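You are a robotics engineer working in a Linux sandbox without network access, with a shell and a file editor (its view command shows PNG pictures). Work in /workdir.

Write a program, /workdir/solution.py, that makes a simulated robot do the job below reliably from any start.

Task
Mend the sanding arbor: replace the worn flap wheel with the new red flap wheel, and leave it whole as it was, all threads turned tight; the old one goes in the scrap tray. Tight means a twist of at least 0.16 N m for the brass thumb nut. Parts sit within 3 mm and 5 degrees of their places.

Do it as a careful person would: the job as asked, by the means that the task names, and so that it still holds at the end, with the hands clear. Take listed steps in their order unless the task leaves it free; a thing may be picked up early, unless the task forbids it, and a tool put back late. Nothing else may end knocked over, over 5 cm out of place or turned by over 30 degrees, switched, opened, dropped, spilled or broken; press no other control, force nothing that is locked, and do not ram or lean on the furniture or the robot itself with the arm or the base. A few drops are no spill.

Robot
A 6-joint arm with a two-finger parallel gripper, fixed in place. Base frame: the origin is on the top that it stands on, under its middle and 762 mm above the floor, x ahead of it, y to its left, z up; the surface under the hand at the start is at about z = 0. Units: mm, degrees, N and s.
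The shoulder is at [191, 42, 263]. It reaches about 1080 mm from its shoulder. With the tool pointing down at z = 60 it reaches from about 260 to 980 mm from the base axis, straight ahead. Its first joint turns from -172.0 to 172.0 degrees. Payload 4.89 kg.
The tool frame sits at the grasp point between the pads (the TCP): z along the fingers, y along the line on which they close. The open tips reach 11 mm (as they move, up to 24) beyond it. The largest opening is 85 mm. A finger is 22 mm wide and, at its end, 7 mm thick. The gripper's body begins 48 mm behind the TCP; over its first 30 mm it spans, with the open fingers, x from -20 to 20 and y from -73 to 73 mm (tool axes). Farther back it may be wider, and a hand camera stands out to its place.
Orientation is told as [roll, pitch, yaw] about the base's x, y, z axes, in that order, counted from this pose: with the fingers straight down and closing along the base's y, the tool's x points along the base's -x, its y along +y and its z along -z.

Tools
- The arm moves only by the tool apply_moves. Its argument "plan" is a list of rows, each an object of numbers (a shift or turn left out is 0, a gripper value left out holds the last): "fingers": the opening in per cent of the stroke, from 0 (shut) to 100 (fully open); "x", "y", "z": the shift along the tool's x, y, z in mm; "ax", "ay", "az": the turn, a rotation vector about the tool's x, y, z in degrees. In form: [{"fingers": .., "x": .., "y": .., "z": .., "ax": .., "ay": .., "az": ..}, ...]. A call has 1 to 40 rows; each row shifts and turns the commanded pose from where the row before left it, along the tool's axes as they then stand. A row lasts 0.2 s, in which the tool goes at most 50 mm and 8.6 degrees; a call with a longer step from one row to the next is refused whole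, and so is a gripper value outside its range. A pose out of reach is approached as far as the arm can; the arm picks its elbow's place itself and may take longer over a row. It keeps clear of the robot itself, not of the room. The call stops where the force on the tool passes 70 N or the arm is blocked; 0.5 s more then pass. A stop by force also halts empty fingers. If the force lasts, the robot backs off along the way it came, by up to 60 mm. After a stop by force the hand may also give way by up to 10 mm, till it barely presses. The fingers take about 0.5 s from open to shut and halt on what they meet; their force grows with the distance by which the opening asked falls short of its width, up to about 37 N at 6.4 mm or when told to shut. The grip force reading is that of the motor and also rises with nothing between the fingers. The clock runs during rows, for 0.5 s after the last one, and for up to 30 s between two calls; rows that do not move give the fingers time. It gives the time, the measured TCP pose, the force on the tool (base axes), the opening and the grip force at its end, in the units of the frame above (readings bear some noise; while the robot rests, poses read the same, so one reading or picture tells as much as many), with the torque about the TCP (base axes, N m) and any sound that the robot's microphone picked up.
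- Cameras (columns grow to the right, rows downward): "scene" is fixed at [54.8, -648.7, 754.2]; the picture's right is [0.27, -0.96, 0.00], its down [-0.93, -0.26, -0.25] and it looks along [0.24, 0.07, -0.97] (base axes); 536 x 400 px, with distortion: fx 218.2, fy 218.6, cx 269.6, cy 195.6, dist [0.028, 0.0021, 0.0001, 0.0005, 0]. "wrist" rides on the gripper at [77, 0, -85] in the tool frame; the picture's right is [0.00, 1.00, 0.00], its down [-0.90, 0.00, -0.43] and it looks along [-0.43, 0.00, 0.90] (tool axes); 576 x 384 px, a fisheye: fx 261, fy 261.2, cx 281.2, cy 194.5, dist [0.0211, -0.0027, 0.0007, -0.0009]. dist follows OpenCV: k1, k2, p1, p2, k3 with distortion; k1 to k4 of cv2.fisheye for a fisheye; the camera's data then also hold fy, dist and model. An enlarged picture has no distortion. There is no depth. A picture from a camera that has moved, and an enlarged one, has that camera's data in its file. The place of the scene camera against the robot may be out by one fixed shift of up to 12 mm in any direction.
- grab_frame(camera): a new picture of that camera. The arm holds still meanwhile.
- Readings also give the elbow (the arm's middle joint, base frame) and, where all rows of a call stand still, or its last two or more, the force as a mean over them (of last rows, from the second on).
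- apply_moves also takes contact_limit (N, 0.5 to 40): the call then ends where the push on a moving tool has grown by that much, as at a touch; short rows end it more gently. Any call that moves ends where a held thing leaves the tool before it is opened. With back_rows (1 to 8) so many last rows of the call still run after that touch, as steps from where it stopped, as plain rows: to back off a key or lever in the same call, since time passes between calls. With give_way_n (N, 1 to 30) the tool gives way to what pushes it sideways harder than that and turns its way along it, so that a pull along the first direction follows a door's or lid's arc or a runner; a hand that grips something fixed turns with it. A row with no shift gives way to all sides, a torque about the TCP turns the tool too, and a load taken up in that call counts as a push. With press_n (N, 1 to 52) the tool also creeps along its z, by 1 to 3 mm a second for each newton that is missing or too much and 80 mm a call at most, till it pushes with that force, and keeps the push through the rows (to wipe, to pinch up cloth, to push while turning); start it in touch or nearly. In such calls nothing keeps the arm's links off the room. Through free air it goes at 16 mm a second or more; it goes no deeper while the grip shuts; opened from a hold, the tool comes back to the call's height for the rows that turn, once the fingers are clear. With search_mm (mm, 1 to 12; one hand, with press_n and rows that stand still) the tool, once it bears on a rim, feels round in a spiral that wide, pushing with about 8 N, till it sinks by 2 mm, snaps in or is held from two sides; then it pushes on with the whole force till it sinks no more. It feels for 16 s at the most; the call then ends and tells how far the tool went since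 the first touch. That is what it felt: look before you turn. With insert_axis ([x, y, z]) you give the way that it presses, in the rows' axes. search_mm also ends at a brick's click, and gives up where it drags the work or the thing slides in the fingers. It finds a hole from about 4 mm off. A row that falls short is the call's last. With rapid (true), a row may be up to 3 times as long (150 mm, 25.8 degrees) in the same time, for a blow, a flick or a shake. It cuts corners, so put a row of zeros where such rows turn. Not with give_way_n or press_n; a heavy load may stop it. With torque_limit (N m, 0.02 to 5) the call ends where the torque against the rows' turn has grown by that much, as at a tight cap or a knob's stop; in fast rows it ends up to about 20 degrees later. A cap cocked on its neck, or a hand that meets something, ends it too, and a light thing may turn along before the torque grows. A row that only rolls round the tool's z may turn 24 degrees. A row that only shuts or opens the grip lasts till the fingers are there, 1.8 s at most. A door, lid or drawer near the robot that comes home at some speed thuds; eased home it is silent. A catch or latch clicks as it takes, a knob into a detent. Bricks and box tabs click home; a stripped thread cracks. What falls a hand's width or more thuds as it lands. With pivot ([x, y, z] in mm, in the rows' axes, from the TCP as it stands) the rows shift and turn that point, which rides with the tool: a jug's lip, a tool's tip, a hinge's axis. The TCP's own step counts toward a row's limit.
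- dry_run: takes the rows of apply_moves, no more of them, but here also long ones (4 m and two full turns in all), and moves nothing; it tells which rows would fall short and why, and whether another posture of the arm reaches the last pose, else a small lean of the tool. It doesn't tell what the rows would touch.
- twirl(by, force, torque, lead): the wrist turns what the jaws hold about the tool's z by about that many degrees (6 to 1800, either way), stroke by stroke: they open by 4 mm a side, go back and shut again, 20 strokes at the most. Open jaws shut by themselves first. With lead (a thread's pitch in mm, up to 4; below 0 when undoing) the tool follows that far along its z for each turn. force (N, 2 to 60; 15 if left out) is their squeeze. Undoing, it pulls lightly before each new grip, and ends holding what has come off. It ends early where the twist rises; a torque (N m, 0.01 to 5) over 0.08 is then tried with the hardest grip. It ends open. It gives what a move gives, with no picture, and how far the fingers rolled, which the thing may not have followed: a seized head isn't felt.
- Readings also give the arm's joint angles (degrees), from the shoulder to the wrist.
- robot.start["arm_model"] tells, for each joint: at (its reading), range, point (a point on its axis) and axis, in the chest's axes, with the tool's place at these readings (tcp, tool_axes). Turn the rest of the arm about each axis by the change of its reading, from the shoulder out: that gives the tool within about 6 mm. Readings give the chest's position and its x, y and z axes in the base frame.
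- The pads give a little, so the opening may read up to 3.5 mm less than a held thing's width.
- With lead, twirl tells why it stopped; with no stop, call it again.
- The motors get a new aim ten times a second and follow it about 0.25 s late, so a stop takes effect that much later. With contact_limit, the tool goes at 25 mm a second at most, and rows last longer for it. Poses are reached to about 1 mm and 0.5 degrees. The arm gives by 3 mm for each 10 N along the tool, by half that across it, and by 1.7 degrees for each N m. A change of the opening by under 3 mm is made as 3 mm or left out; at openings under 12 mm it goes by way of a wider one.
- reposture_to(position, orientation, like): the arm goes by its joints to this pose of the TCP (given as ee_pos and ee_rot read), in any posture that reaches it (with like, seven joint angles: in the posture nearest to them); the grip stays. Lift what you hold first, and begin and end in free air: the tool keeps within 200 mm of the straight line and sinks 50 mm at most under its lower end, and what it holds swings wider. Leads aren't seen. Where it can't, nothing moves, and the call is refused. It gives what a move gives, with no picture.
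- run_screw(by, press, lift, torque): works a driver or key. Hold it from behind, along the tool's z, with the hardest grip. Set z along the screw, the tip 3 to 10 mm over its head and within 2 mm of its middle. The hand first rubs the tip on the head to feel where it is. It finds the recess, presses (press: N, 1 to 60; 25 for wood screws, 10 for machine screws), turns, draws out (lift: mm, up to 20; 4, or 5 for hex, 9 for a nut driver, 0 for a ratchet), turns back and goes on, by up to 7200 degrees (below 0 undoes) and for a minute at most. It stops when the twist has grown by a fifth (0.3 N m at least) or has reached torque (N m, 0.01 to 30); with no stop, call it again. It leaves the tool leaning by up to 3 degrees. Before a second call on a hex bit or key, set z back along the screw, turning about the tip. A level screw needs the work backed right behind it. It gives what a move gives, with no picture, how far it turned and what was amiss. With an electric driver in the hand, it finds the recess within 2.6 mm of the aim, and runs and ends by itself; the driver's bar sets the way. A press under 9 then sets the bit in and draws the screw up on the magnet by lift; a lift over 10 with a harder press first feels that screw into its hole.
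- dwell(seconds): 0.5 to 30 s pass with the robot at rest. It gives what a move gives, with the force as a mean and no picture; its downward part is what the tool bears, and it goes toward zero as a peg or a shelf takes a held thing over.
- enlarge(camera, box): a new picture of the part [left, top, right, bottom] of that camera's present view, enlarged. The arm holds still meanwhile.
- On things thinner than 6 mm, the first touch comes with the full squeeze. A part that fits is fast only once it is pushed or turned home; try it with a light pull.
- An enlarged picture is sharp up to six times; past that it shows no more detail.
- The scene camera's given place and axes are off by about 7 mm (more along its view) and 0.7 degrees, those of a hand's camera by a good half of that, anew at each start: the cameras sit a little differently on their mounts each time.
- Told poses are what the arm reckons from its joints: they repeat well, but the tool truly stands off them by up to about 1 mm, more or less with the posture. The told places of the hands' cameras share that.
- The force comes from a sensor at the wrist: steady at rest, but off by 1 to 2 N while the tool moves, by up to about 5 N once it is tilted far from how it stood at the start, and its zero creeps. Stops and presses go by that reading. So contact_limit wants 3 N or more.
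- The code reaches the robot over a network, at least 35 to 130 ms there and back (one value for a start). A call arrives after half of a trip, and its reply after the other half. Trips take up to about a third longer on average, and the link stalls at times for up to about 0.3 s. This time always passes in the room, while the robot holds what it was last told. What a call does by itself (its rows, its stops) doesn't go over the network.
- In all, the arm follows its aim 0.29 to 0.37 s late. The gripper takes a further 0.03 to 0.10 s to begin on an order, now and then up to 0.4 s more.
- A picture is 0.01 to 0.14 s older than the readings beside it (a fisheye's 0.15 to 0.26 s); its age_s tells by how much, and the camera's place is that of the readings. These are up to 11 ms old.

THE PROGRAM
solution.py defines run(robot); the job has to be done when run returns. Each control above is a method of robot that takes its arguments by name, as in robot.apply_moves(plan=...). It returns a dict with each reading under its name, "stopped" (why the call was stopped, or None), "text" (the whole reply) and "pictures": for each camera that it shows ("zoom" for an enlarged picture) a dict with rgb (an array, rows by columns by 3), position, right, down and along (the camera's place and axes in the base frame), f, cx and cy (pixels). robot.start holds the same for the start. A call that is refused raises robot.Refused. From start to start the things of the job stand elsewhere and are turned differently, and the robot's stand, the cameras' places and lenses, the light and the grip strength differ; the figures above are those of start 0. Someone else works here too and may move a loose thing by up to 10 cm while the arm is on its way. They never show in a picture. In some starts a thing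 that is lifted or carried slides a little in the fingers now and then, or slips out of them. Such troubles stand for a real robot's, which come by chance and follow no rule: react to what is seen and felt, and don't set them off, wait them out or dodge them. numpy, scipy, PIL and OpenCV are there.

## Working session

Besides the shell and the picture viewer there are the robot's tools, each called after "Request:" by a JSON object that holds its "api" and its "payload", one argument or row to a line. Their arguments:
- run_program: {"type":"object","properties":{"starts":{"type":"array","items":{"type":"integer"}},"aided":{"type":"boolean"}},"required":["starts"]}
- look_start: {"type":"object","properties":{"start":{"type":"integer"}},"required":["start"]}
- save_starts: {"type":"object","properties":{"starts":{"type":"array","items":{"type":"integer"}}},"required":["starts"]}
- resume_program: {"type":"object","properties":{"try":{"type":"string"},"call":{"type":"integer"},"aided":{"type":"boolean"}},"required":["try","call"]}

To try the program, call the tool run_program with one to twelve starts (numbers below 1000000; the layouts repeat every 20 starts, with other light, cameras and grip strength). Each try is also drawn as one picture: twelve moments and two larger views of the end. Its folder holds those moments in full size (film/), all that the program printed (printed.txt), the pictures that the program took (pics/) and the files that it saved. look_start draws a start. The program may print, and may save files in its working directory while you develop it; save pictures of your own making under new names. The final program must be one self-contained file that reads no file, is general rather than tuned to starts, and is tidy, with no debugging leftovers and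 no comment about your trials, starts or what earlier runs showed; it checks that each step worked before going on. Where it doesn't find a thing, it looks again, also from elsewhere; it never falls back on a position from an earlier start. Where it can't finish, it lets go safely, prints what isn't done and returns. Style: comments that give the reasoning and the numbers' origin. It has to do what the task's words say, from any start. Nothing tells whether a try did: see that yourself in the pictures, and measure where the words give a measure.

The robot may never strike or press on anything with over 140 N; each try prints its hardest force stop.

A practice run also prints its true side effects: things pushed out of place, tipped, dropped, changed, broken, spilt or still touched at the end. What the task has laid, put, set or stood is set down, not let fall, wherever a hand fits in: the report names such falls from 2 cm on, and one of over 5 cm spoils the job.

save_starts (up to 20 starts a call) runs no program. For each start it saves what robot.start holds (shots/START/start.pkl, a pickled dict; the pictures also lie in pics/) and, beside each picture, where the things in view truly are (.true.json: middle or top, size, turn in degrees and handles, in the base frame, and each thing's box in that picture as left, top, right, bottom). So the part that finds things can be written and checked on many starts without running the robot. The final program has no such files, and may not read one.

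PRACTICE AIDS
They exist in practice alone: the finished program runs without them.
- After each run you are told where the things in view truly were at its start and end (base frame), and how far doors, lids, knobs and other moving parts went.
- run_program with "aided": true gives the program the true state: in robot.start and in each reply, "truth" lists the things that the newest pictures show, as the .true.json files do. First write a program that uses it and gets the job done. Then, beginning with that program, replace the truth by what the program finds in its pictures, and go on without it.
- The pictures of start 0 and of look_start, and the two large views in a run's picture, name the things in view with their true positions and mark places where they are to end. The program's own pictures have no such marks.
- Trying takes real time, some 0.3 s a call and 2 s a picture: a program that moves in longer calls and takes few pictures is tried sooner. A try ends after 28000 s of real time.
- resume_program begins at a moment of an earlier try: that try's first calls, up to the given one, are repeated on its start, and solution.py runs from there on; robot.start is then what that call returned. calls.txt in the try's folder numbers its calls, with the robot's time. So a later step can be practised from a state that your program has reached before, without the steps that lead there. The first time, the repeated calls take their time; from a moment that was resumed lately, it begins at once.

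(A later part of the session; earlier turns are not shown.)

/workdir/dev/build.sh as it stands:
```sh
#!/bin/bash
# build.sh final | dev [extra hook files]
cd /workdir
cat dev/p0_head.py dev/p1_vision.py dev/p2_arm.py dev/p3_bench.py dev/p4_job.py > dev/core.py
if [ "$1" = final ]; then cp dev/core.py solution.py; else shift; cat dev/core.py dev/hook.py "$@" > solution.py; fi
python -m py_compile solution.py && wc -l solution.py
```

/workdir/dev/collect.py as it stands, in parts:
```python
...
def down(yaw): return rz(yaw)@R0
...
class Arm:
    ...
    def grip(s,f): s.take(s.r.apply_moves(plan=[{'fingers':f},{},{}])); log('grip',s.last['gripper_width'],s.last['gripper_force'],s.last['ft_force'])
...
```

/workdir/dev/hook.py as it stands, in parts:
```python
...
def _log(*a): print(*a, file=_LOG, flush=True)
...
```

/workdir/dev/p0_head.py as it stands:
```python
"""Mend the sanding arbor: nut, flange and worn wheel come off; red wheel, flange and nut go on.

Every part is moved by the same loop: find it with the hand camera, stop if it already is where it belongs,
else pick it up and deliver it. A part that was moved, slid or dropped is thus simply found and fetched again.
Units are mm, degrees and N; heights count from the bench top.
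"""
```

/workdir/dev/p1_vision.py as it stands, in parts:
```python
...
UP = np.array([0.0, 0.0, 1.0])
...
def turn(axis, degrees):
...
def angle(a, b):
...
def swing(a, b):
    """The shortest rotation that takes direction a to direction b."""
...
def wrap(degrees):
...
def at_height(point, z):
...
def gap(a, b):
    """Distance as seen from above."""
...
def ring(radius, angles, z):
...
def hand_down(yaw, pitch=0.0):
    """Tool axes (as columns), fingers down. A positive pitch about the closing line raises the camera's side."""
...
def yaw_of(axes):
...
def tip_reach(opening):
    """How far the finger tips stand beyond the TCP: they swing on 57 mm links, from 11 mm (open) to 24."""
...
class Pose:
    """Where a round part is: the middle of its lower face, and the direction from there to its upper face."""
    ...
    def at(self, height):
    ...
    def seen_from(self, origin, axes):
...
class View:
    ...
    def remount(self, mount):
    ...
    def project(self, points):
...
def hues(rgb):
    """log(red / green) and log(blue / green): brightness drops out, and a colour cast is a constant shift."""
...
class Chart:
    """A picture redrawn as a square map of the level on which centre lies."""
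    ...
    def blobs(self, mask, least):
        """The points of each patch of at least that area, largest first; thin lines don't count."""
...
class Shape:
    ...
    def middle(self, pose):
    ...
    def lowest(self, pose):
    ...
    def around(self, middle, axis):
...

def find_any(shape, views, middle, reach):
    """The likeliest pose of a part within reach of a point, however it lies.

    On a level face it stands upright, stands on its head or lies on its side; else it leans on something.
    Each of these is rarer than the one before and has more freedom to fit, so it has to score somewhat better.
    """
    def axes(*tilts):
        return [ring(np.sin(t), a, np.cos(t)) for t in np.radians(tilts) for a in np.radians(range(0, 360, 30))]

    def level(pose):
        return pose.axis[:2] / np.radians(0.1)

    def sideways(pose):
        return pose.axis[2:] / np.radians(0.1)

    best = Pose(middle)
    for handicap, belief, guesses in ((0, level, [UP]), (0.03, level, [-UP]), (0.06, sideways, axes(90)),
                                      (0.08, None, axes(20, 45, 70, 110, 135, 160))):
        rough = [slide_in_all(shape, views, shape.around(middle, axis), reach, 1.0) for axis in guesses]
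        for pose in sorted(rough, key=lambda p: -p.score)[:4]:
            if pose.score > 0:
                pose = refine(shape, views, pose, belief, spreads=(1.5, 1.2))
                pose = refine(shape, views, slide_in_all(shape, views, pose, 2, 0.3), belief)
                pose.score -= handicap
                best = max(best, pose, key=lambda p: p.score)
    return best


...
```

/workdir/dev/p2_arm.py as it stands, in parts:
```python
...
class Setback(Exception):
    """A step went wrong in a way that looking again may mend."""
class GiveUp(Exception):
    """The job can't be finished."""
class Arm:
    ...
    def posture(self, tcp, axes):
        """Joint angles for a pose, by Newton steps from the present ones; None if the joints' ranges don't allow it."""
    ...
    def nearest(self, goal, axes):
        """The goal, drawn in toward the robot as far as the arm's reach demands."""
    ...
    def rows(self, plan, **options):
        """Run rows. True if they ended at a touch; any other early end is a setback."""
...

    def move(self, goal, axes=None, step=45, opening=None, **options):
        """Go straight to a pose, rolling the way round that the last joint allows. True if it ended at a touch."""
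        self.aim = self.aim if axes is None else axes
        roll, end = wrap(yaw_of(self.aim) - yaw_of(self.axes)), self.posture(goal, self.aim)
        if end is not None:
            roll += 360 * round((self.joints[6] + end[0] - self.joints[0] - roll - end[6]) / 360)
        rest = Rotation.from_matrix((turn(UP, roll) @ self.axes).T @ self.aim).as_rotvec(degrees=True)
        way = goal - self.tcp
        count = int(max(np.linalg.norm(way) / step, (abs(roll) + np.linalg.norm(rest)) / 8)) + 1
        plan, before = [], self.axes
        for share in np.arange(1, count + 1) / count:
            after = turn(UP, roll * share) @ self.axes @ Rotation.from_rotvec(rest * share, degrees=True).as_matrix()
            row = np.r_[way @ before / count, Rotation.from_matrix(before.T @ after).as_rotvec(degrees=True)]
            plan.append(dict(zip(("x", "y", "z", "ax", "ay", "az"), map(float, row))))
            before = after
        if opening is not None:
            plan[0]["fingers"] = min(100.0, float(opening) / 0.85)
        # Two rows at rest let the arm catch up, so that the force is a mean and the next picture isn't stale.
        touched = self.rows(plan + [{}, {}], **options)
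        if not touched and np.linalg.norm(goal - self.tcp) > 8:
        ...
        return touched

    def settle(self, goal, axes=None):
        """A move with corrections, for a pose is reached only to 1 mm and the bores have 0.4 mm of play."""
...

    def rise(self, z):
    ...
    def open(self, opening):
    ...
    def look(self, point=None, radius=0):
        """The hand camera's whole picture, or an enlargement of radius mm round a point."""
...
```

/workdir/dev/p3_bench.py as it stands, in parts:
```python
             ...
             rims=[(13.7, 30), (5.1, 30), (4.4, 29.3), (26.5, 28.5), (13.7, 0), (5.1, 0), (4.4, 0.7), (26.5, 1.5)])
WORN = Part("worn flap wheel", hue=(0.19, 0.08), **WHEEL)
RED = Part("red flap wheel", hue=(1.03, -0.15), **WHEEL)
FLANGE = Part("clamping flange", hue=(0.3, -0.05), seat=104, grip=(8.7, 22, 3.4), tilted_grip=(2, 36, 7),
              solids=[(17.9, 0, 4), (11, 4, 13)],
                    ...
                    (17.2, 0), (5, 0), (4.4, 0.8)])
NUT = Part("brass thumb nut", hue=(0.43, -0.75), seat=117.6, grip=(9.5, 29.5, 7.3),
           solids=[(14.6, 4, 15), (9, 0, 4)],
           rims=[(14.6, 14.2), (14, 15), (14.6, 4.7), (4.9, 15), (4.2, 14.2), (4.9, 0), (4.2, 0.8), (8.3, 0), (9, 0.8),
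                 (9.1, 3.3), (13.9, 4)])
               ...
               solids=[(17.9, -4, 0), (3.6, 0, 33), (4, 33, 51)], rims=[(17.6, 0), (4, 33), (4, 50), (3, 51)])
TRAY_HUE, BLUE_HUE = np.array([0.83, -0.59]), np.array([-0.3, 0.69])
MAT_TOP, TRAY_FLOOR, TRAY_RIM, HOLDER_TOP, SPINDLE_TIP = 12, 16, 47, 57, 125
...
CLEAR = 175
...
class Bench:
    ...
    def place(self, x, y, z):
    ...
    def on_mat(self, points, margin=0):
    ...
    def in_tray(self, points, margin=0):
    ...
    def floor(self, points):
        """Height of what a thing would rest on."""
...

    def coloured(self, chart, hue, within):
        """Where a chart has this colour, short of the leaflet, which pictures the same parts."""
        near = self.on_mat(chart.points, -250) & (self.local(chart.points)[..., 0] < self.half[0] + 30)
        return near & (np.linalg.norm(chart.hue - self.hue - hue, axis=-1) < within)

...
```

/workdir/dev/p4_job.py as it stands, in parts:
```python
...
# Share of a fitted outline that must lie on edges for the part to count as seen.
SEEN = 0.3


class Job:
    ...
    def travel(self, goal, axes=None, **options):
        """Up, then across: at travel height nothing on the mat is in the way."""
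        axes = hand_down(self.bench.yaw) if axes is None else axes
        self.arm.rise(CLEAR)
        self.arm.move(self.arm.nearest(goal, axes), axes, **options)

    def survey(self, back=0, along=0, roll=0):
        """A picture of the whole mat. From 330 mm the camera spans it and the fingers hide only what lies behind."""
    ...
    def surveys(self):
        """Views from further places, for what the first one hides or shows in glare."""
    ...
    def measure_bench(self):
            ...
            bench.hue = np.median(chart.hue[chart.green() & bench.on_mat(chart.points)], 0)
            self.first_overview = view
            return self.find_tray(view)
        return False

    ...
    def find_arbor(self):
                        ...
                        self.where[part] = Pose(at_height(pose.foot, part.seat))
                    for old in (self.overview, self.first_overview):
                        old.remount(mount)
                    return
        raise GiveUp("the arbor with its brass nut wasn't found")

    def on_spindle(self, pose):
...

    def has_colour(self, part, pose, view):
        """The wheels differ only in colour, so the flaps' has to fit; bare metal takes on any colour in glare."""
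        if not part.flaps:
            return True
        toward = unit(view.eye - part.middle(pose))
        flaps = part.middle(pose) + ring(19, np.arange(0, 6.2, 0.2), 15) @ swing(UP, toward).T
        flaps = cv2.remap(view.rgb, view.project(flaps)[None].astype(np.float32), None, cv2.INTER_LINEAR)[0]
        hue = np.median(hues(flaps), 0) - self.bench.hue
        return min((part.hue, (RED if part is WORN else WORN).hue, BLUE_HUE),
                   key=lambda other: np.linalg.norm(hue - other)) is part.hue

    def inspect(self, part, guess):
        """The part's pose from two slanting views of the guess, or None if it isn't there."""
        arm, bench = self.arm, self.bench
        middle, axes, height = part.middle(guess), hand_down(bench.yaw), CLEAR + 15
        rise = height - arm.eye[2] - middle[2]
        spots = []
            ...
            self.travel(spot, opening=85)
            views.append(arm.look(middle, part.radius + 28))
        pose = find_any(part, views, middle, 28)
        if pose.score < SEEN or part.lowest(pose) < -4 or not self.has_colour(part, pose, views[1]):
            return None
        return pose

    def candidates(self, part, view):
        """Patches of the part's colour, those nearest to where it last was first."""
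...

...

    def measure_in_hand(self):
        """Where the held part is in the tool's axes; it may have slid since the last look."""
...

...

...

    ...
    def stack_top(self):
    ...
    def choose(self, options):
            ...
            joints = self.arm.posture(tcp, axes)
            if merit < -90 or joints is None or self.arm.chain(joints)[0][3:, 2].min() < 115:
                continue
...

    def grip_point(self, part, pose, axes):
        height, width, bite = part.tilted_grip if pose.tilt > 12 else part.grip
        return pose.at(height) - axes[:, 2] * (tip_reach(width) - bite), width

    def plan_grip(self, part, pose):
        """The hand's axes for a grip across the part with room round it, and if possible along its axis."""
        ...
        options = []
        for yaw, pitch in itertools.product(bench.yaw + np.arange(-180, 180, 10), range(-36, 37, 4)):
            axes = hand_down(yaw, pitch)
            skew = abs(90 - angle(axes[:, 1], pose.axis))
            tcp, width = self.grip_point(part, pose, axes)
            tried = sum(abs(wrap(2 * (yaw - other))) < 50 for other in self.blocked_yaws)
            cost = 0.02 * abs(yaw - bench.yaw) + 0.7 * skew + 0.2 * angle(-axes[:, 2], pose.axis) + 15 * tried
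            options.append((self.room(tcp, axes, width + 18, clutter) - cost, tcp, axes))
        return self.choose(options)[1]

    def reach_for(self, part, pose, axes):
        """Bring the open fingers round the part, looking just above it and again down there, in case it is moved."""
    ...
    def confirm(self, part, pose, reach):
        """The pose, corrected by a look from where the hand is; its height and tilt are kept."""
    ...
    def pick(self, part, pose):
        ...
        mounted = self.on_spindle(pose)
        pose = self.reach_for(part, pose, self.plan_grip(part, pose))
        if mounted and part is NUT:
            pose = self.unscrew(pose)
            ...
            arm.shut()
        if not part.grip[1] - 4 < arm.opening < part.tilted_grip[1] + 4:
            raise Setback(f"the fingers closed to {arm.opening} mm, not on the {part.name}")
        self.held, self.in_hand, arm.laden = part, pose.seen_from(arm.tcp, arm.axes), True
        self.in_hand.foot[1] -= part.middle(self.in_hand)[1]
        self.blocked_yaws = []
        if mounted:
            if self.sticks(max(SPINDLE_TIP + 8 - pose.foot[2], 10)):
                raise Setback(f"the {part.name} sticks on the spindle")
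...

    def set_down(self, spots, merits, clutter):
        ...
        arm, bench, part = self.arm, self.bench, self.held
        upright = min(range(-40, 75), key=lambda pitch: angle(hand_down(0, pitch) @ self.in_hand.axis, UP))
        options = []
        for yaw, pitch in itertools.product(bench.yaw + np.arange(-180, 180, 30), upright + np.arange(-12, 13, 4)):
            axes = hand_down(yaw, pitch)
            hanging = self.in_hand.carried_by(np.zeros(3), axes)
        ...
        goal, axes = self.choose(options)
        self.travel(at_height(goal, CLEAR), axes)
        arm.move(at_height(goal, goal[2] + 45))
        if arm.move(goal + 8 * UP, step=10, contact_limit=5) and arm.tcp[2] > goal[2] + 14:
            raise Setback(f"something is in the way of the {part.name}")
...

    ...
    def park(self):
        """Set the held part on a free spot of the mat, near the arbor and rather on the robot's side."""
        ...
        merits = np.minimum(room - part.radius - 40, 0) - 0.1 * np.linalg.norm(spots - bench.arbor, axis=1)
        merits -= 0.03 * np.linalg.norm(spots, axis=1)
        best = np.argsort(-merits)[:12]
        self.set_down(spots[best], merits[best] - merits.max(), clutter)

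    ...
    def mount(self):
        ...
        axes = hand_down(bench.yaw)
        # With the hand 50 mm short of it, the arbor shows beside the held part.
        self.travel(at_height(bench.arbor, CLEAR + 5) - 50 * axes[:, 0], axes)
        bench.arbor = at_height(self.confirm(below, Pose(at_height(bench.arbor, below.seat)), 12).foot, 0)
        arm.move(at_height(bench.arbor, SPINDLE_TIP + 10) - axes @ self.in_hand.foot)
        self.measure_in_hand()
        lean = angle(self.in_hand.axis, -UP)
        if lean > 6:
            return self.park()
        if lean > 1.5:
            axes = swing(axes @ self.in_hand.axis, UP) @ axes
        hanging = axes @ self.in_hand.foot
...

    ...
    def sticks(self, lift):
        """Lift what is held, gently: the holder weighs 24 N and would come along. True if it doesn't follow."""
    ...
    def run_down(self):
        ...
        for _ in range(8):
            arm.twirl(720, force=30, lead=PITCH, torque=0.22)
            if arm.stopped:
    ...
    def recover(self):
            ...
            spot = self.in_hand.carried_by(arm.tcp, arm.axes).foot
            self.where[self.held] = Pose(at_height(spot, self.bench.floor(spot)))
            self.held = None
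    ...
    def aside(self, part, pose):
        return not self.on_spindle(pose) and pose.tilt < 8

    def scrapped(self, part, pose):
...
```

```bash
cd /workdir && python - <<'E'
p='dev/p1_vision.py'; s=open(p).read()
s=s.replace('''def find_any(shape, views, middle, reach):
    """The likeliest pose of a part within reach of a point, however it lies.
''','''def find_any(shape, views, middle, reach, doubt):
    """The likeliest pose of a part within reach of a point, however it lies; doubt(pose) is taken off its score.
''').replace("pose.score -= handicap\n","pose.score -= handicap + doubt(pose)\n")
open(p,'w').write(s)

p='dev/p2_arm.py'; s=open(p).read()
a=s.index("    def move(self, goal"); b=s.index("    def settle(")
s=s[:a]+'''    def line(self, way, start, step, roll=0, rest=np.zeros(3)):
        """Rows for a straight shift with a roll about the vertical and a further turn in the tool's own axes."""
        count = int(max(np.linalg.norm(way) / step, (abs(roll) + np.linalg.norm(rest)) / 8)) + 1
        plan, before = [], start
        for share in np.arange(1, count + 1) / count:
            after = turn(UP, roll * share) @ start @ Rotation.from_rotvec(rest * share, degrees=True).as_matrix()
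            row = np.r_[way @ before / count, Rotation.from_matrix(before.T @ after).as_rotvec(degrees=True)]
            plan.append(dict(zip(("x", "y", "z", "ax", "ay", "az"), map(float, row))))
            before = after
        return plan

    def move(self, goal, axes=None, step=45, opening=None, over=0, **options):
        """Go to a pose, rolling the way round that the last joint allows. True if it ended at a touch.

        The way is straight, or with over, up to that height, across and down.
        """
        self.aim = self.aim if axes is None else axes
        start = self.nearest(at_height(self.tcp, over), self.axes) if self.tcp[2] < over - 3 else self.tcp
        end = self.nearest(at_height(goal, over), self.aim) if goal[2] < over - 3 else goal
        roll, joints = wrap(yaw_of(self.aim) - yaw_of(self.axes)), self.posture(end, self.aim)
        if joints is not None:
            roll += 360 * round((self.joints[6] + joints[0] - self.joints[0] - roll - joints[6]) / 360)
        rest = Rotation.from_matrix((turn(UP, roll) @ self.axes).T @ self.aim).as_rotvec(degrees=True)
        plan = self.line(end - start, self.axes, step, roll, rest)
        # The arm follows 0.3 s late: rows at rest keep it from cutting corners, and at the end let it catch up,
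        # so that the force is a mean and the next picture isn't stale.
        if start is not self.tcp:
            plan = self.line(start - self.tcp, self.axes, step) + [{}] + plan
        if end is not goal:
            plan += [{}] + self.line(goal - end, self.aim, step)
        if opening is not None:
            plan[0]["fingers"] = min(100.0, float(opening) / 0.85)
        touched = self.rows(plan + [{}, {}], **options)
        if not touched and np.linalg.norm(goal - self.tcp) > 8:
            raise Setback("the hand didn't get to its goal")
        return touched

'''+s[b:]
open(p,'w').write(s)

p='dev/p3_bench.py'; s=open(p).read()
s=s.replace('hue=(0.19, 0.08)','hue=(0.21, 0.06)').replace('hue=(1.03, -0.15)','hue=(1.06, -0.15)').replace('hue=(0.3, -0.05)','hue=(0.23, 0.03)').replace('hue=(0.43, -0.75)','hue=(0.45, -0.82)')
s=s.replace("TRAY_HUE, BLUE_HUE = np.array([0.83, -0.59]), np.array([-0.3, 0.69])","TRAY_HUE = np.array([0.83, -0.59])")
s=s.replace('''    def coloured(self, chart, hue, within):
        """Where a chart has this colour, short of the leaflet, which pictures the same parts."""
        near = self.on_mat(chart.points, -250) & (self.local(chart.points)[..., 0] < self.half[0] + 30)
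        return near & (np''','''    def near(self, points):
        """On or round the mat, but short of the leaflet, which pictures the same parts."""
        return self.on_mat(points, -300) & (self.local(points)[..., 0] < self.half[0] + 30)

    def coloured(self, chart, hue, within):
        return self.near(chart.points) & (np''')
open(p,'w').write(s)

p='dev/p4_job.py'; s=open(p).read()
s=s.replace("SEEN = 0.3\n","SEEN = 0.33\n")
s=s.replace('''        self.arm.rise(CLEAR)
        self.arm.move(self.arm.nearest(goal, axes), axes, **options)
''','''        self.arm.move(self.arm.nearest(goal, axes), axes, over=CLEAR, **options)
''')
s=s.replace('''        """Up, then across: at travel height nothing on the mat is in the way."""''','''        """Up, across and down: at travel height nothing on the mat is in the way."""''')
s=s.replace('''            self.first_overview = view
''','')
s=s.replace('''                    for old in (self.overview, self.first_overview):
                        old.remount(mount)
                    return''','''                    self.first_overview = self.survey()
                    return''')
a=s.index('    def has_colour('); b=s.index('    def inspect(')
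s=s[:a]+'''    def has_colour(self, part, pose, view):
        """Whether a ring on the part has its colour; red, blue, brass and grey are 0.8 or more apart."""
        facing = swing(UP, view.eye - part.middle(pose))
        points = part.middle(pose) + ring(0.62 * part.radius, np.arange(0, 6.2, 0.2), part.height / 2) @ facing.T
        colours = cv2.remap(view.rgb, view.project(points)[None].astype(np.float32), None, cv2.INTER_LINEAR)[0]
        return np.linalg.norm(np.median(hues(colours), 0) - self.bench.hue - part.hue) < 0.4

    def doubt(self, part, pose):
        """No part sinks into what is under it, and one off the spindle seldom lies above that."""
        floors = self.bench.floor(part.middle(pose) + ring(part.radius, np.arange(0, 6.2, 0.8), 0))
        low = part.lowest(pose)
        if low < floors.min() - 2.5:
            return 1
        return 0 if self.on_spindle(pose) or np.abs(floors - low).min() < 2.5 else 0.05

'''+s[b:]
s=s.replace('''            views.append(arm.look(middle, part.radius + 28))
        pose = find_any(part, views, middle, 28)
        if pose.score < SEEN or part.lowest(pose) < -4 or not self.has_colour(part, pose, views[1]):
            return None
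        return pose
''','''            views.append(arm.look(middle, part.radius + 35))
        pose = find_any(part, views, middle, 35, lambda pose: self.doubt(part, pose))
        return pose if pose.score > SEEN and any(self.has_colour(part, pose, view) for view in views) else None
''')
a=s.index('    def candidates('); b=s.index('    def measure_in_hand(')
s=s[:a]+'''    def landing(self, part, spot):
        """The pose of a part that has come down flat at this spot, on the arbor or beside it."""
        off = gap(spot, self.bench.arbor)
        if off < 14 or part in self.stack and off > 60:
            return Pose(at_height(spot, max(part.seat, self.stack_top()) if part not in self.stack else part.seat))
        return Pose(at_height(spot, self.stack_top() - 15 if off < 35 else self.bench.floor(spot)))

    def candidates(self, part, view):
        """Spots of the part's colour; in a view like the first one, also spots that have changed since then."""
        bench = self.bench
        level = at_height(bench.middle, (part.seat if part in self.stack else MAT_TOP) + part.height * 0.7)
        chart = Chart(view, level, 600, 2)
        mask = bench.coloured(chart, part.hue, 0.3 if part in (RED, NUT) else 0.13)
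        if part not in (RED, NUT) and gap(view.eye, self.first_overview.eye) < 5:
            ratio = np.log((chart.rgb + 12.0) / (Chart(self.first_overview, level, 600, 2).rgb + 12.0))
            changed = np.linalg.norm(ratio - np.median(ratio[chart.seen], 0), axis=-1) > 0.25
            mask = changed & bench.near(chart.points) & ~bench.coloured(chart, 0, 0.12)
        spots = [patch.mean(0) for patch in chart.blobs(mask, 0.5 * part.radius ** 2)]
        others = [other.middle(pose) for other, pose in self.where.items() if other is not part]
        last = self.where[part].foot if part in self.where else bench.middle
        spots.sort(key=lambda spot: gap(spot, last) + 300 * any(gap(spot, other) < 20 for other in others))
        return [self.landing(part, spot) for spot in spots[:3]]

    def guesses(self, part):
        """Where the part last was, then wherever it seems to show, then all round its last place."""
        last = self.where.get(part)
        yield from [last] if last else []
        for view in self.surveys():
            yield from self.candidates(part, view)
        for radius, count in ((50, 6), (100, 12)) if last else ():
            for spot in last.foot + ring(radius, 2 * np.pi * np.arange(count) / count, 0):
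                if self.bench.near(spot):
                    yield self.landing(part, spot)

    def locate(self, part):
        """The part's pose. If it is on the arbor, that also tells where the arbor now stands."""
        for guess in self.guesses(part):
            try:
                pose = self.inspect(part, guess)
            except Setback:
                continue
            if pose:
                self.where[part] = pose
                if part in self.stack and pose.tilt < 3 and abs(pose.foot[2] - part.seat) < 2:
                    self.bench.arbor = at_height(pose.foot, 0)
                return pose
        raise GiveUp(f"the {part.name} wasn't found")

'''+s[b:]
s=s.replace('''        height, width, bite = part.tilted_grip if pose.tilt > 12 else part.grip
        return pose.at(height) - axes[:, 2] * (tip_reach(width) - bite), width
''','''        """The TCP and the width of a grip; the finger tips' lowest corner stays 1.5 mm above what the part is on."""
        height, width, bite = part.tilted_grip if pose.tilt > 12 else part.grip
        tips = pose.at(height) + axes[:, 2] * bite
        tips[2] = max(tips[2], part.lowest(pose) + 1.5 + 11 * abs(axes[2, 0]))
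        return tips - axes[:, 2] * tip_reach(width), width
''')
s=s.replace('''range(-36, 37, 4)):
            axes = hand_down(yaw, pitch)
            skew = abs(90 - angle(axes[:, 1], pose.axis))
''','''range(PITCHES[0], 41, 4)):
            axes = hand_down(yaw, pitch)
            skew, lean = abs(90 - angle(axes[:, 1], pose.axis)), upright_pitch(pose.axis @ axes)
''')
s=s.replace('''            cost = 0.02 * abs(yaw - bench.yaw) + 0.7 * skew + 0.2 * angle(-axes[:, 2], pose.axis) + 15 * tried
''','''            cost = 0.02 * abs(yaw - bench.yaw) + 0.7 * skew + 0.05 * abs(pitch) + 15 * tried
            # Best is a grip that can go straight to the arbor; next, one that the hand can set upright.
            cost += 0.3 * min(abs(lean), 15) + 0.3 * abs(lean - np.clip(lean, *PITCHES))
''')
s=s.replace('''        pose = self.reach_for(part, pose, self.plan_grip(part, pose))
''','''        axes = self.plan_grip(part, pose)
        pose = self.reach_for(part, pose, axes)
''')
s=s.replace('''        if not part.grip[1] - 4 < arm.opening < part.tilted_grip[1] + 4:''','''        if abs(arm.opening - self.grip_point(part, pose, axes)[1]) > 4:''')
s=s.replace('''        self.held, self.in_hand, arm.laden = part, pose.seen_from(arm.tcp, arm.axes), True
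        self.in_hand.foot[1] -= part.middle(self.in_hand)[1]
''','''        # The pads centre the part and square it.
        local = pose.seen_from(arm.tcp, arm.axes)
        self.held, arm.laden = part, True
        self.in_hand = part.around(part.middle(local) * [1, 0, 1], local.axis * [1, 0, 1])
''')
s=s.replace('''            if self.sticks(max(SPINDLE_TIP + 8 - pose.foot[2], 10)):''','''            if pose.foot[2] < SPINDLE_TIP + 3 and self.sticks(SPINDLE_TIP + 6 - pose.foot[2]):''')
s=s.replace('''        upright = min(range(-40, 75), key=lambda pitch: angle(hand_down(0, pitch) @ self.in_hand.axis, UP))
        options = []
        for yaw, pitch in itertools.product(bench.yaw + np.arange(-180, 180, 30), upright + np.arange(-12, 13, 4)):
''','''        pitches = np.unique(np.clip(np.clip(upright_pitch(self.in_hand.axis), *PITCHES) + np.arange(-12, 13, 4), *PITCHES))
        options = []
        for yaw, pitch in itertools.product(bench.yaw + np.arange(-180, 180, 30), pitches):
''')
s=s.replace('''        self.travel(at_height(goal, CLEAR), axes)
        arm.move(at_height(goal, goal[2] + 45))
''','''        self.travel(goal + 42 * UP, axes)
''')
s=s.replace('''        merits -= 0.03 * np.linalg.norm(spots, axis=1)
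''','''        merits -= 0.03 * np.linalg.norm(spots, axis=1) + 0.05 * np.abs(bench.local(spots)[:, 0])
''')
a=s.index("        # With the hand 50 mm short"); b=s.index("        lean = angle(self.in_hand.axis, -UP)")
s=s[:a]+'''        # With the hand 50 mm short of it, the arbor shows beside the held part.
        self.travel(at_height(bench.arbor, CLEAR) - 50 * axes[:, 0], axes)
        self.measure_in_hand()
        try:
            bench.arbor = at_height(self.confirm(below, Pose(at_height(bench.arbor, below.seat)), 12).foot, 0)
        except Setback:
            self.park()
            self.locate(below)
            raise
'''+s[b:]
s=s.replace("self.where[self.held] = Pose(at_height(spot, self.bench.floor(spot)))","self.where[self.held] = self.landing(self.held, spot)")
s=s.replace("torque=0.22)","torque=0.17)")
s=s.replace('''        return not self.on_spindle(pose) and pose.tilt < 8
''','''        return part.lowest(pose) < MAT_TOP + 6 and not self.bench.in_tray(pose.foot)
''')
s=s.replace('''SEEN = 0.33
''','''SEEN = 0.33
# How far the hand can pitch at the mat's level: one way the camera meets the mat, the other way the wrist does.
PITCHES = -40, 72


def upright_pitch(axis):
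    """The hand's pitch that stands a part upright whose axis, in the tool's axes, is this."""
    return np.degrees(np.arctan2(axis[0], -axis[2]))
''')
s=s.replace("[3:, 2].min() < 115","[3:, 2].min() < 100")
open(p,'w').write(s)
E
cat > dev/h_flip.py <<'E'

# ---- dev: throw parts into odd poses
import random as _rnd
_park = Job.park
_done = {}
def _odd_park(s):
    part = s.held; k = _done.get(part, 0); _done[part] = k + 1
    if k or not s.arm.laden: return _park(s)
    _toss(s)
def _toss(s):
    arm, b, part = s.arm, s.bench, s.held
    r = _rnd.Random(int(arm.tcp[0] * 10 + arm.tcp[2] * 1000 + b.arbor[1] * 100))
    mode = r.choice(['flip', 'flip', 'edge', 'fling'])
    if mode == 'flip':
        axes = hand_down(b.yaw + 180, r.uniform(55, 75)); spot = b.arbor + b.axes @ [r.uniform(70, 110), r.uniform(-60, 100), r.uniform(185, 200)]
    else:
        axes = hand_down(b.yaw + r.uniform(-60, 60)); spot = b.arbor + ring(r.uniform(8, 55), r.uniform(0, 6.28), 175)
    s.travel(spot, axes)
    way = ring(40, r.uniform(0, 6.28), 0) @ axes if mode == 'fling' else np.zeros(3)
    row = dict(zip('xyz', map(float, way)))
    _log('TOSS', mode, part.name)
    arm.rows([dict(row, fingers=min(100., (arm.opening + 15) / .85)), row, {}, {}, {'fingers': 0}, {}, {}, {}])
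Job.park = _odd_park
_scrap = Job.scrap
def _odd_scrap(s):
    k = _done.get(s.held, 0); _done[s.held] = k + 1
    return _scrap(s) if k else _toss(s)
Job.scrap = _odd_scrap
_mount = Job.mount
def _odd_mount(s):
    if s.held is RED and RED not in _done:
        _done[RED] = 1; return _toss(s)
    return _mount(s)
Job.mount = _odd_mount
E
dev/build.sh dev dev/h_flip.py
```

```text
1377 solution.py
```

Request:
{"api": "run_program", "payload": {
  "starts": [20,21,23,28,30,38],
  "aided": true
}}

```text
start 20: the program ran to its end; ended at 588 s after 228 calls; force stops 0; side effects: wheel worn was dropped, not set down; picture: runs/016_start20/film.png
truly, at the start (base frame, mm): red flap wheel middle [235.0, -500.0, 27.0], turned 171.0 degrees; clamping flange middle [145.0, -720.0, 111.0], turned -90.0 degrees; brass thumb nut middle [145.0, -720.0, 125.0], turned -90.0 degrees; worn flap wheel middle [145.0, -720.0, 89.0], turned -90.0 degrees; scrap tray top [145.0, -925.0, 16.0], turned -90.0 degrees; blue flap wheel middle [100.0, -530.0, 27.0], turned -90.0 degrees; arbor holder middle [145.0, -720.0, 69.0], turned -90.0 degrees; flap wheel board middle [200.0, -720.0, 15.0], turned -90.0 degrees
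truly, at the end (base frame, mm): red flap wheel middle [235.0, -500.0, 27.0], turned 171.0 degrees; clamping flange middle [278.0, -642.0, 19.0], turned 89.0 degrees; brass thumb nut middle [213.0, -689.0, 20.0], turned 66.0 degrees; worn flap wheel middle [227.0, -738.0, 41.0], turned 89.0 degrees; scrap tray top [145.0, -925.0, 16.0], turned -90.0 degrees; scrap tray middle [145.0, -925.0, 30.0], turned -90.0 degrees; flap wheel leaflet middle [444.0, -703.0, 143.0], turned -91.0 degrees; flap wheel board middle [200.0, -720.0, 15.0], turned -90.0 degrees; arbor holder middle [145.0, -720.0, 69.0], turned -90.0 degrees; blue flap wheel middle [100.0, -530.0, 27.0], turned -90.0 degrees
truly, parts that move: extraction switch turns from 0 (shut) to 90 (open) degrees: 0 at the start, 0 to 0 on the way, 0 at the end; drill power switch turns from 0 (shut) to 90 (open) degrees: 0 at the start, 0 to 0 on the way, 0 at the end
brass thumb nut: the part slipped out of the fingers; looking again
clamping flange: the part slipped out of the fingers; looking again
worn flap wheel: the part slipped out of the fingers; looking again
the worn flap wheel wasn't found. Not done: put the worn wheel in the tray, put on the red wheel, put on the flange, put on the nut, tighten the nut

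start 21: the program ran to its end; ended at 511 s after 198 calls; force stops 0; side effects: none; picture: runs/016_start21/film.png
truly, at the start (base frame, mm): red flap wheel middle [255.0, -381.0, 27.0], turned 31.0 degrees; clamping flange middle [195.0, -620.0, 111.0], turned -90.0 degrees; brass thumb nut middle [195.0, -620.0, 125.0], turned -90.0 degrees; worn flap wheel middle [195.0, -620.0, 89.0], turned -90.0 degrees; scrap tray top [195.0, -825.0, 16.0], turned -90.0 degrees; flap wheel leaflet middle [497.0, -627.0, 143.0], turned -91.0 degrees; arbor holder middle [195.0, -620.0, 69.0], turned -90.0 degrees; flap wheel board middle [250.0, -620.0, 15.0], turned -90.0 degrees; blue flap wheel middle [150.0, -430.0, 27.0], turned -90.0 degrees; extraction switch middle [475.0, -302.0, 46.0], turned to 0.0 degrees (shut 0.0, open 90.0); drill power switch middle [475.0, -218.0, 46.0], turned to 0.0 degrees (shut 0.0, open 90.0); drill bit middle [350.0, -169.0, 65.0], turned -90.0 degrees; scrap tray middle [195.0, -825.0, 30.0], turned -90.0 degrees
truly, at the end (base frame, mm): red flap wheel middle [255.0, -381.0, 27.0], turned 31.0 degrees; clamping flange middle [-22.0, -456.0, 7.0], turned 152.0 degrees; brass thumb nut middle [298.0, -646.0, 20.0], turned 104.0 degrees; worn flap wheel middle [195.0, -620.0, 89.0], turned -90.0 degrees; scrap tray top [195.0, -825.0, 16.0], turned -90.0 degrees; arbor holder middle [195.0, -620.0, 69.0], turned -90.0 degrees; flap wheel board middle [250.0, -620.0, 15.0], turned -90.0 degrees; blue flap wheel middle [150.0, -430.0, 27.0], turned -90.0 degrees; flap wheel leaflet middle [497.0, -627.0, 143.0], turned -91.0 degrees; extraction switch middle [475.0, -302.0, 46.0], turned to 0.0 degrees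 (shut 0.0, open 90.0); scrap tray middle [195.0, -825.0, 30.0], turned -90.0 degrees; drill bit middle [350.0, -169.0, 65.0], turned -90.0 degrees; drill power switch middle [475.0, -218.0, 46.0], turned to 0.0 degrees (shut 0.0, open 90.0); drill bit middle [350.0, -117.0, 65.0], turned -90.0 degrees; bit stand middle [350.0, -130.0, 20.0], turned -90.0 degrees
truly, parts that move: extraction switch turns from 0 (shut) to 90 (open) degrees: 0 at the start, 0 to 0 on the way, 0 at the end; drill power switch turns from 0 (shut) to 90 (open) degrees: 0 at the start, 0 to 0 on the way, 0 at the end
brass thumb nut: the part slipped out of the fingers; looking again
clamping flange: the part slipped out of the fingers; looking again
the clamping flange wasn't found. Not done: take off the flange, put the worn wheel in the tray, put on the red wheel, put on the flange, put on the nut, tighten the nut

start 23: the program ran to its end; ended at 808 s after 390 calls; force stops 0; side effects: none; picture: runs/016_start23/film.png
truly, at the start (base frame, mm): red flap wheel middle [298.0, -518.0, 27.0], turned -30.0 degrees; clamping flange middle [195.0, -670.0, 111.0], turned -90.0 degrees; brass thumb nut middle [195.0, -670.0, 125.0], turned -90.0 degrees; worn flap wheel middle [195.0, -670.0, 89.0], turned -90.0 degrees; scrap tray top [195.0, -875.0, 16.0], turned -90.0 degrees; blue flap wheel middle [150.0, -480.0, 27.0], turned -90.0 degrees; drill bit middle [350.0, -219.0, 65.0], turned -90.0 degrees; extraction switch middle [475.0, -352.0, 46.0], turned to 0.0 degrees (shut 0.0, open 90.0); drill bit middle [350.0, -167.0, 65.0], turned -90.0 degrees; drill power switch middle [475.0, -268.0, 46.0], turned to 0.0 degrees (shut 0.0, open 90.0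); arbor holder middle [195.0, -670.0, 69.0], turned -90.0 degrees; drill bit middle [350.0, -141.0, 65.0], turned -90.0 degrees; flap wheel leaflet middle [493.0, -686.0, 143.0], turned -90.0 degrees; flap wheel board middle [250.0, -670.0, 15.0], turned -90.0 degrees; bit stand middle [350.0, -180.0, 20.0], turned -90.0 degrees
truly, at the end (base frame, mm): red flap wheel middle [194.0, -671.0, 89.0], turned -71.0 degrees; clamping flange middle [281.0, -702.0, 19.0], turned -44.0 degrees; brass thumb nut middle [203.0, -556.0, 20.0], turned -111.0 degrees; worn flap wheel middle [191.0, -868.0, 31.0], turned -99.0 degrees; scrap tray top [195.0, -875.0, 16.0], turned -90.0 degrees; scrap tray middle [195.0, -875.0, 30.0], turned -90.0 degrees; flap wheel leaflet middle [493.0, -686.0, 143.0], turned -90.0 degrees; flap wheel board middle [250.0, -670.0, 15.0], turned -90.0 degrees; arbor holder middle [194.0, -671.0, 69.0], turned -78.0 degrees; blue flap wheel middle [150.0, -480.0, 27.0], turned -90.0 degrees
truly, parts that move: extraction switch turns from 0 (shut) to 90 (open) degrees: 0 at the start, 0 to 0 on the way, 0 at the end; drill power switch turns from 0 (shut) to 90 (open) degrees: 0 at the start, 0 to 0 on the way, 0 at the end
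brass thumb nut: the part slipped out of the fingers; looking again
clamping flange: the part slipped out of the fingers; looking again
worn flap wheel: the part slipped out of the fingers; looking again
red flap wheel: the part slipped out of the fingers; looking again
the clamping flange wasn't found. Not done: put on the flange, put on the nut, tighten the nut

start 28: the program ran to its end; ended at 573 s after 227 calls; force stops 0; side effects: wheel worn was dropped, not set down; picture: runs/016_start28/film.png
truly, at the start (base frame, mm): red flap wheel middle [301.0, -408.0, 27.0], turned 95.0 degrees; clamping flange middle [195.0, -570.0, 111.0], turned -90.0 degrees; brass thumb nut middle [195.0, -570.0, 125.0], turned -90.0 degrees; worn flap wheel middle [195.0, -570.0, 89.0], turned -90.0 degrees; scrap tray top [195.0, -775.0, 16.0], turned -90.0 degrees; flap wheel leaflet middle [490.0, -570.0, 143.0], turned -90.0 degrees; arbor holder middle [195.0, -570.0, 69.0], turned -90.0 degrees; flap wheel board middle [250.0, -570.0, 15.0], turned -90.0 degrees; blue flap wheel middle [150.0, -380.0, 27.0], turned -90.0 degrees; extraction switch middle [475.0, -252.0, 46.0], turned to 0.0 degrees (shut 0.0, open 90.0); drill bit middle [350.0, -119.0, 65.0], turned -90.0 degrees; drill power switch middle [475.0, -168.0, 46.0], turned to 0.0 degrees (shut 0.0, open 90.0); scrap tray middle [195.0, -775.0, 30.0], turned -90.0 degrees; drill bit middle [350.0, -67.0, 65.0], turned -90.0 degrees
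truly, at the end (base frame, mm): red flap wheel middle [301.0, -408.0, 27.0], turned 95.0 degrees; clamping flange middle [296.0, -602.0, 19.0], turned 92.0 degrees; brass thumb nut middle [108.0, -605.0, 20.0], turned -133.0 degrees; worn flap wheel middle [300.0, -756.0, 41.0], turned 97.0 degrees; scrap tray top [195.0, -775.0, 16.0], turned -90.0 degrees; flap wheel leaflet middle [490.0, -570.0, 143.0], turned -90.0 degrees; flap wheel board middle [250.0, -570.0, 15.0], turned -90.0 degrees; arbor holder middle [195.0, -569.0, 69.0], turned -90.0 degrees; blue flap wheel middle [150.0, -380.0, 27.0], turned -90.0 degrees; scrap tray middle [195.0, -775.0, 30.0], turned -90.0 degrees; extraction switch middle [475.0, -252.0, 46.0], turned to 0.0 degrees (shut 0.0, open 90.0); drill power switch middle [475.0, -168.0, 46.0], turned to 0.0 degrees (shut 0.0, open 90.0)
truly, parts that move: extraction switch turns from 0 (shut) to 90 (open) degrees: 0 at the start, 0 to 0 on the way, 0 at the end; drill power switch turns from 0 (shut) to 90 (open) degrees: 0 at the start, 0 to 0 on the way, 0 at the end
brass thumb nut: the part slipped out of the fingers; looking again
clamping flange: the part slipped out of the fingers; looking again
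worn flap wheel: the part slipped out of the fingers; looking again
the worn flap wheel wasn't found. Not done: put the worn wheel in the tray, put on the red wheel, put on the flange, put on the nut, tighten the nut

start 30: the program ran to its end; ended at 423 s after 143 calls; force stops 0; side effects: none; picture: runs/016_start30/film.png
truly, at the start (base frame, mm): red flap wheel middle [225.0, -391.0, 27.0], turned -141.0 degrees; clamping flange middle [145.0, -670.0, 111.0], turned -90.0 degrees; brass thumb nut middle [145.0, -670.0, 125.0], turned -90.0 degrees; worn flap wheel middle [145.0, -670.0, 89.0], turned -90.0 degrees; scrap tray top [145.0, -875.0, 16.0], turned -90.0 degrees; drill bit middle [300.0, -219.0, 65.0], turned -90.0 degrees; extraction switch middle [425.0, -352.0, 46.0], turned to 0.0 degrees (shut 0.0, open 90.0); drill power switch middle [425.0, -268.0, 46.0], turned to 0.0 degrees (shut 0.0, open 90.0); drill bit middle [300.0, -167.0, 65.0], turned -90.0 degrees; drill bit middle [300.0, -141.0, 65.0], turned -90.0 degrees; bit stand middle [300.0, -180.0, 20.0], turned -90.0 degrees; blue flap wheel middle [100.0, -480.0, 27.0], turned -90.0 degrees; flap wheel leaflet middle [439.0, -670.0, 143.0], turned -90.0 degrees
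truly, at the end (base frame, mm): red flap wheel middle [226.0, -390.0, 27.0], turned -142.0 degrees; clamping flange middle [145.0, -670.0, 111.0], turned -90.0 degrees; brass thumb nut middle [191.0, -409.0, 27.0], turned -98.0 degrees; worn flap wheel middle [145.0, -670.0, 89.0], turned -90.0 degrees; scrap tray top [145.0, -875.0, 16.0], turned -90.0 degrees; flap wheel leaflet middle [439.0, -670.0, 143.0], turned -90.0 degrees; scrap tray middle [145.0, -875.0, 30.0], turned -90.0 degrees; flap wheel board middle [200.0, -670.0, 15.0], turned -90.0 degrees; arbor holder middle [145.0, -669.0, 69.0], turned -90.0 degrees; blue flap wheel middle [100.0, -480.0, 27.0], turned -90.0 degrees; plywood strip middle [491.0, -733.0, 576.0], turned -90.0 degrees
truly, parts that move: extraction switch turns from 0 (shut) to 90 (open) degrees: 0 at the start, 0 to 0 on the way, 0 at the end; drill power switch turns from 0 (shut) to 90 (open) degrees: 0 at the start, 0 to 0 on the way, 0 at the end
brass thumb nut: the part slipped out of the fingers; looking again
the brass thumb nut wasn't found. Not done: take off the nut, take off the flange, put the worn wheel in the tray, put on the red wheel, put on the flange, put on the nut, tighten the nut

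start 38: the program ran to its end; ended at 504 s after 196 calls; force stops 0; side effects: none; picture: runs/016_start38/film.png
truly, at the start (base frame, mm): red flap wheel middle [84.0, 552.0, 27.0], turned -122.0 degrees; clamping flange middle [265.0, 612.0, 111.0], turned 45.0 degrees; brass thumb nut middle [265.0, 612.0, 125.0], turned 45.0 degrees; worn flap wheel middle [265.0, 612.0, 89.0], turned 45.0 degrees; scrap tray top [410.0, 757.0, 16.0], turned 45.0 degrees; blue flap wheel middle [163.0, 445.0, 27.0], turned 45.0 degrees; arbor holder middle [265.0, 612.0, 69.0], turned 45.0 degrees
truly, at the end (base frame, mm): red flap wheel middle [84.0, 552.0, 27.0], turned -122.0 degrees; clamping flange middle [257.0, 628.0, 120.0], turned -4.0 degrees; brass thumb nut middle [322.0, 588.0, 20.0], turned -52.0 degrees; worn flap wheel middle [265.0, 611.0, 89.0], turned 45.0 degrees; scrap tray top [410.0, 757.0, 16.0], turned 45.0 degrees; scrap tray middle [410.0, 757.0, 30.0], turned 45.0 degrees; arbor holder middle [265.0, 611.0, 69.0], turned 45.0 degrees; flap wheel board middle [226.0, 650.0, 15.0], turned 45.0 degrees; flap wheel leaflet middle [57.0, 820.0, 143.0], turned 45.0 degrees; blue flap wheel middle [163.0, 445.0, 27.0], turned 45.0 degrees
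truly, parts that move: extraction switch turns from 0 (shut) to 90 (open) degrees: 0 at the start, 0 to 0 on the way, 0 at the end; drill power switch turns from 0 (shut) to 90 (open) degrees: 0 at the start, 0 to 0 on the way, 0 at the end
brass thumb nut: the part slipped out of the fingers; looking again
clamping flange: the part slipped out of the fingers; looking again
the clamping flange wasn't found. Not done: take off the flange, put the worn wheel in the tray, put on the red wheel, put on the flange, put on the nut, tighten the nut
```

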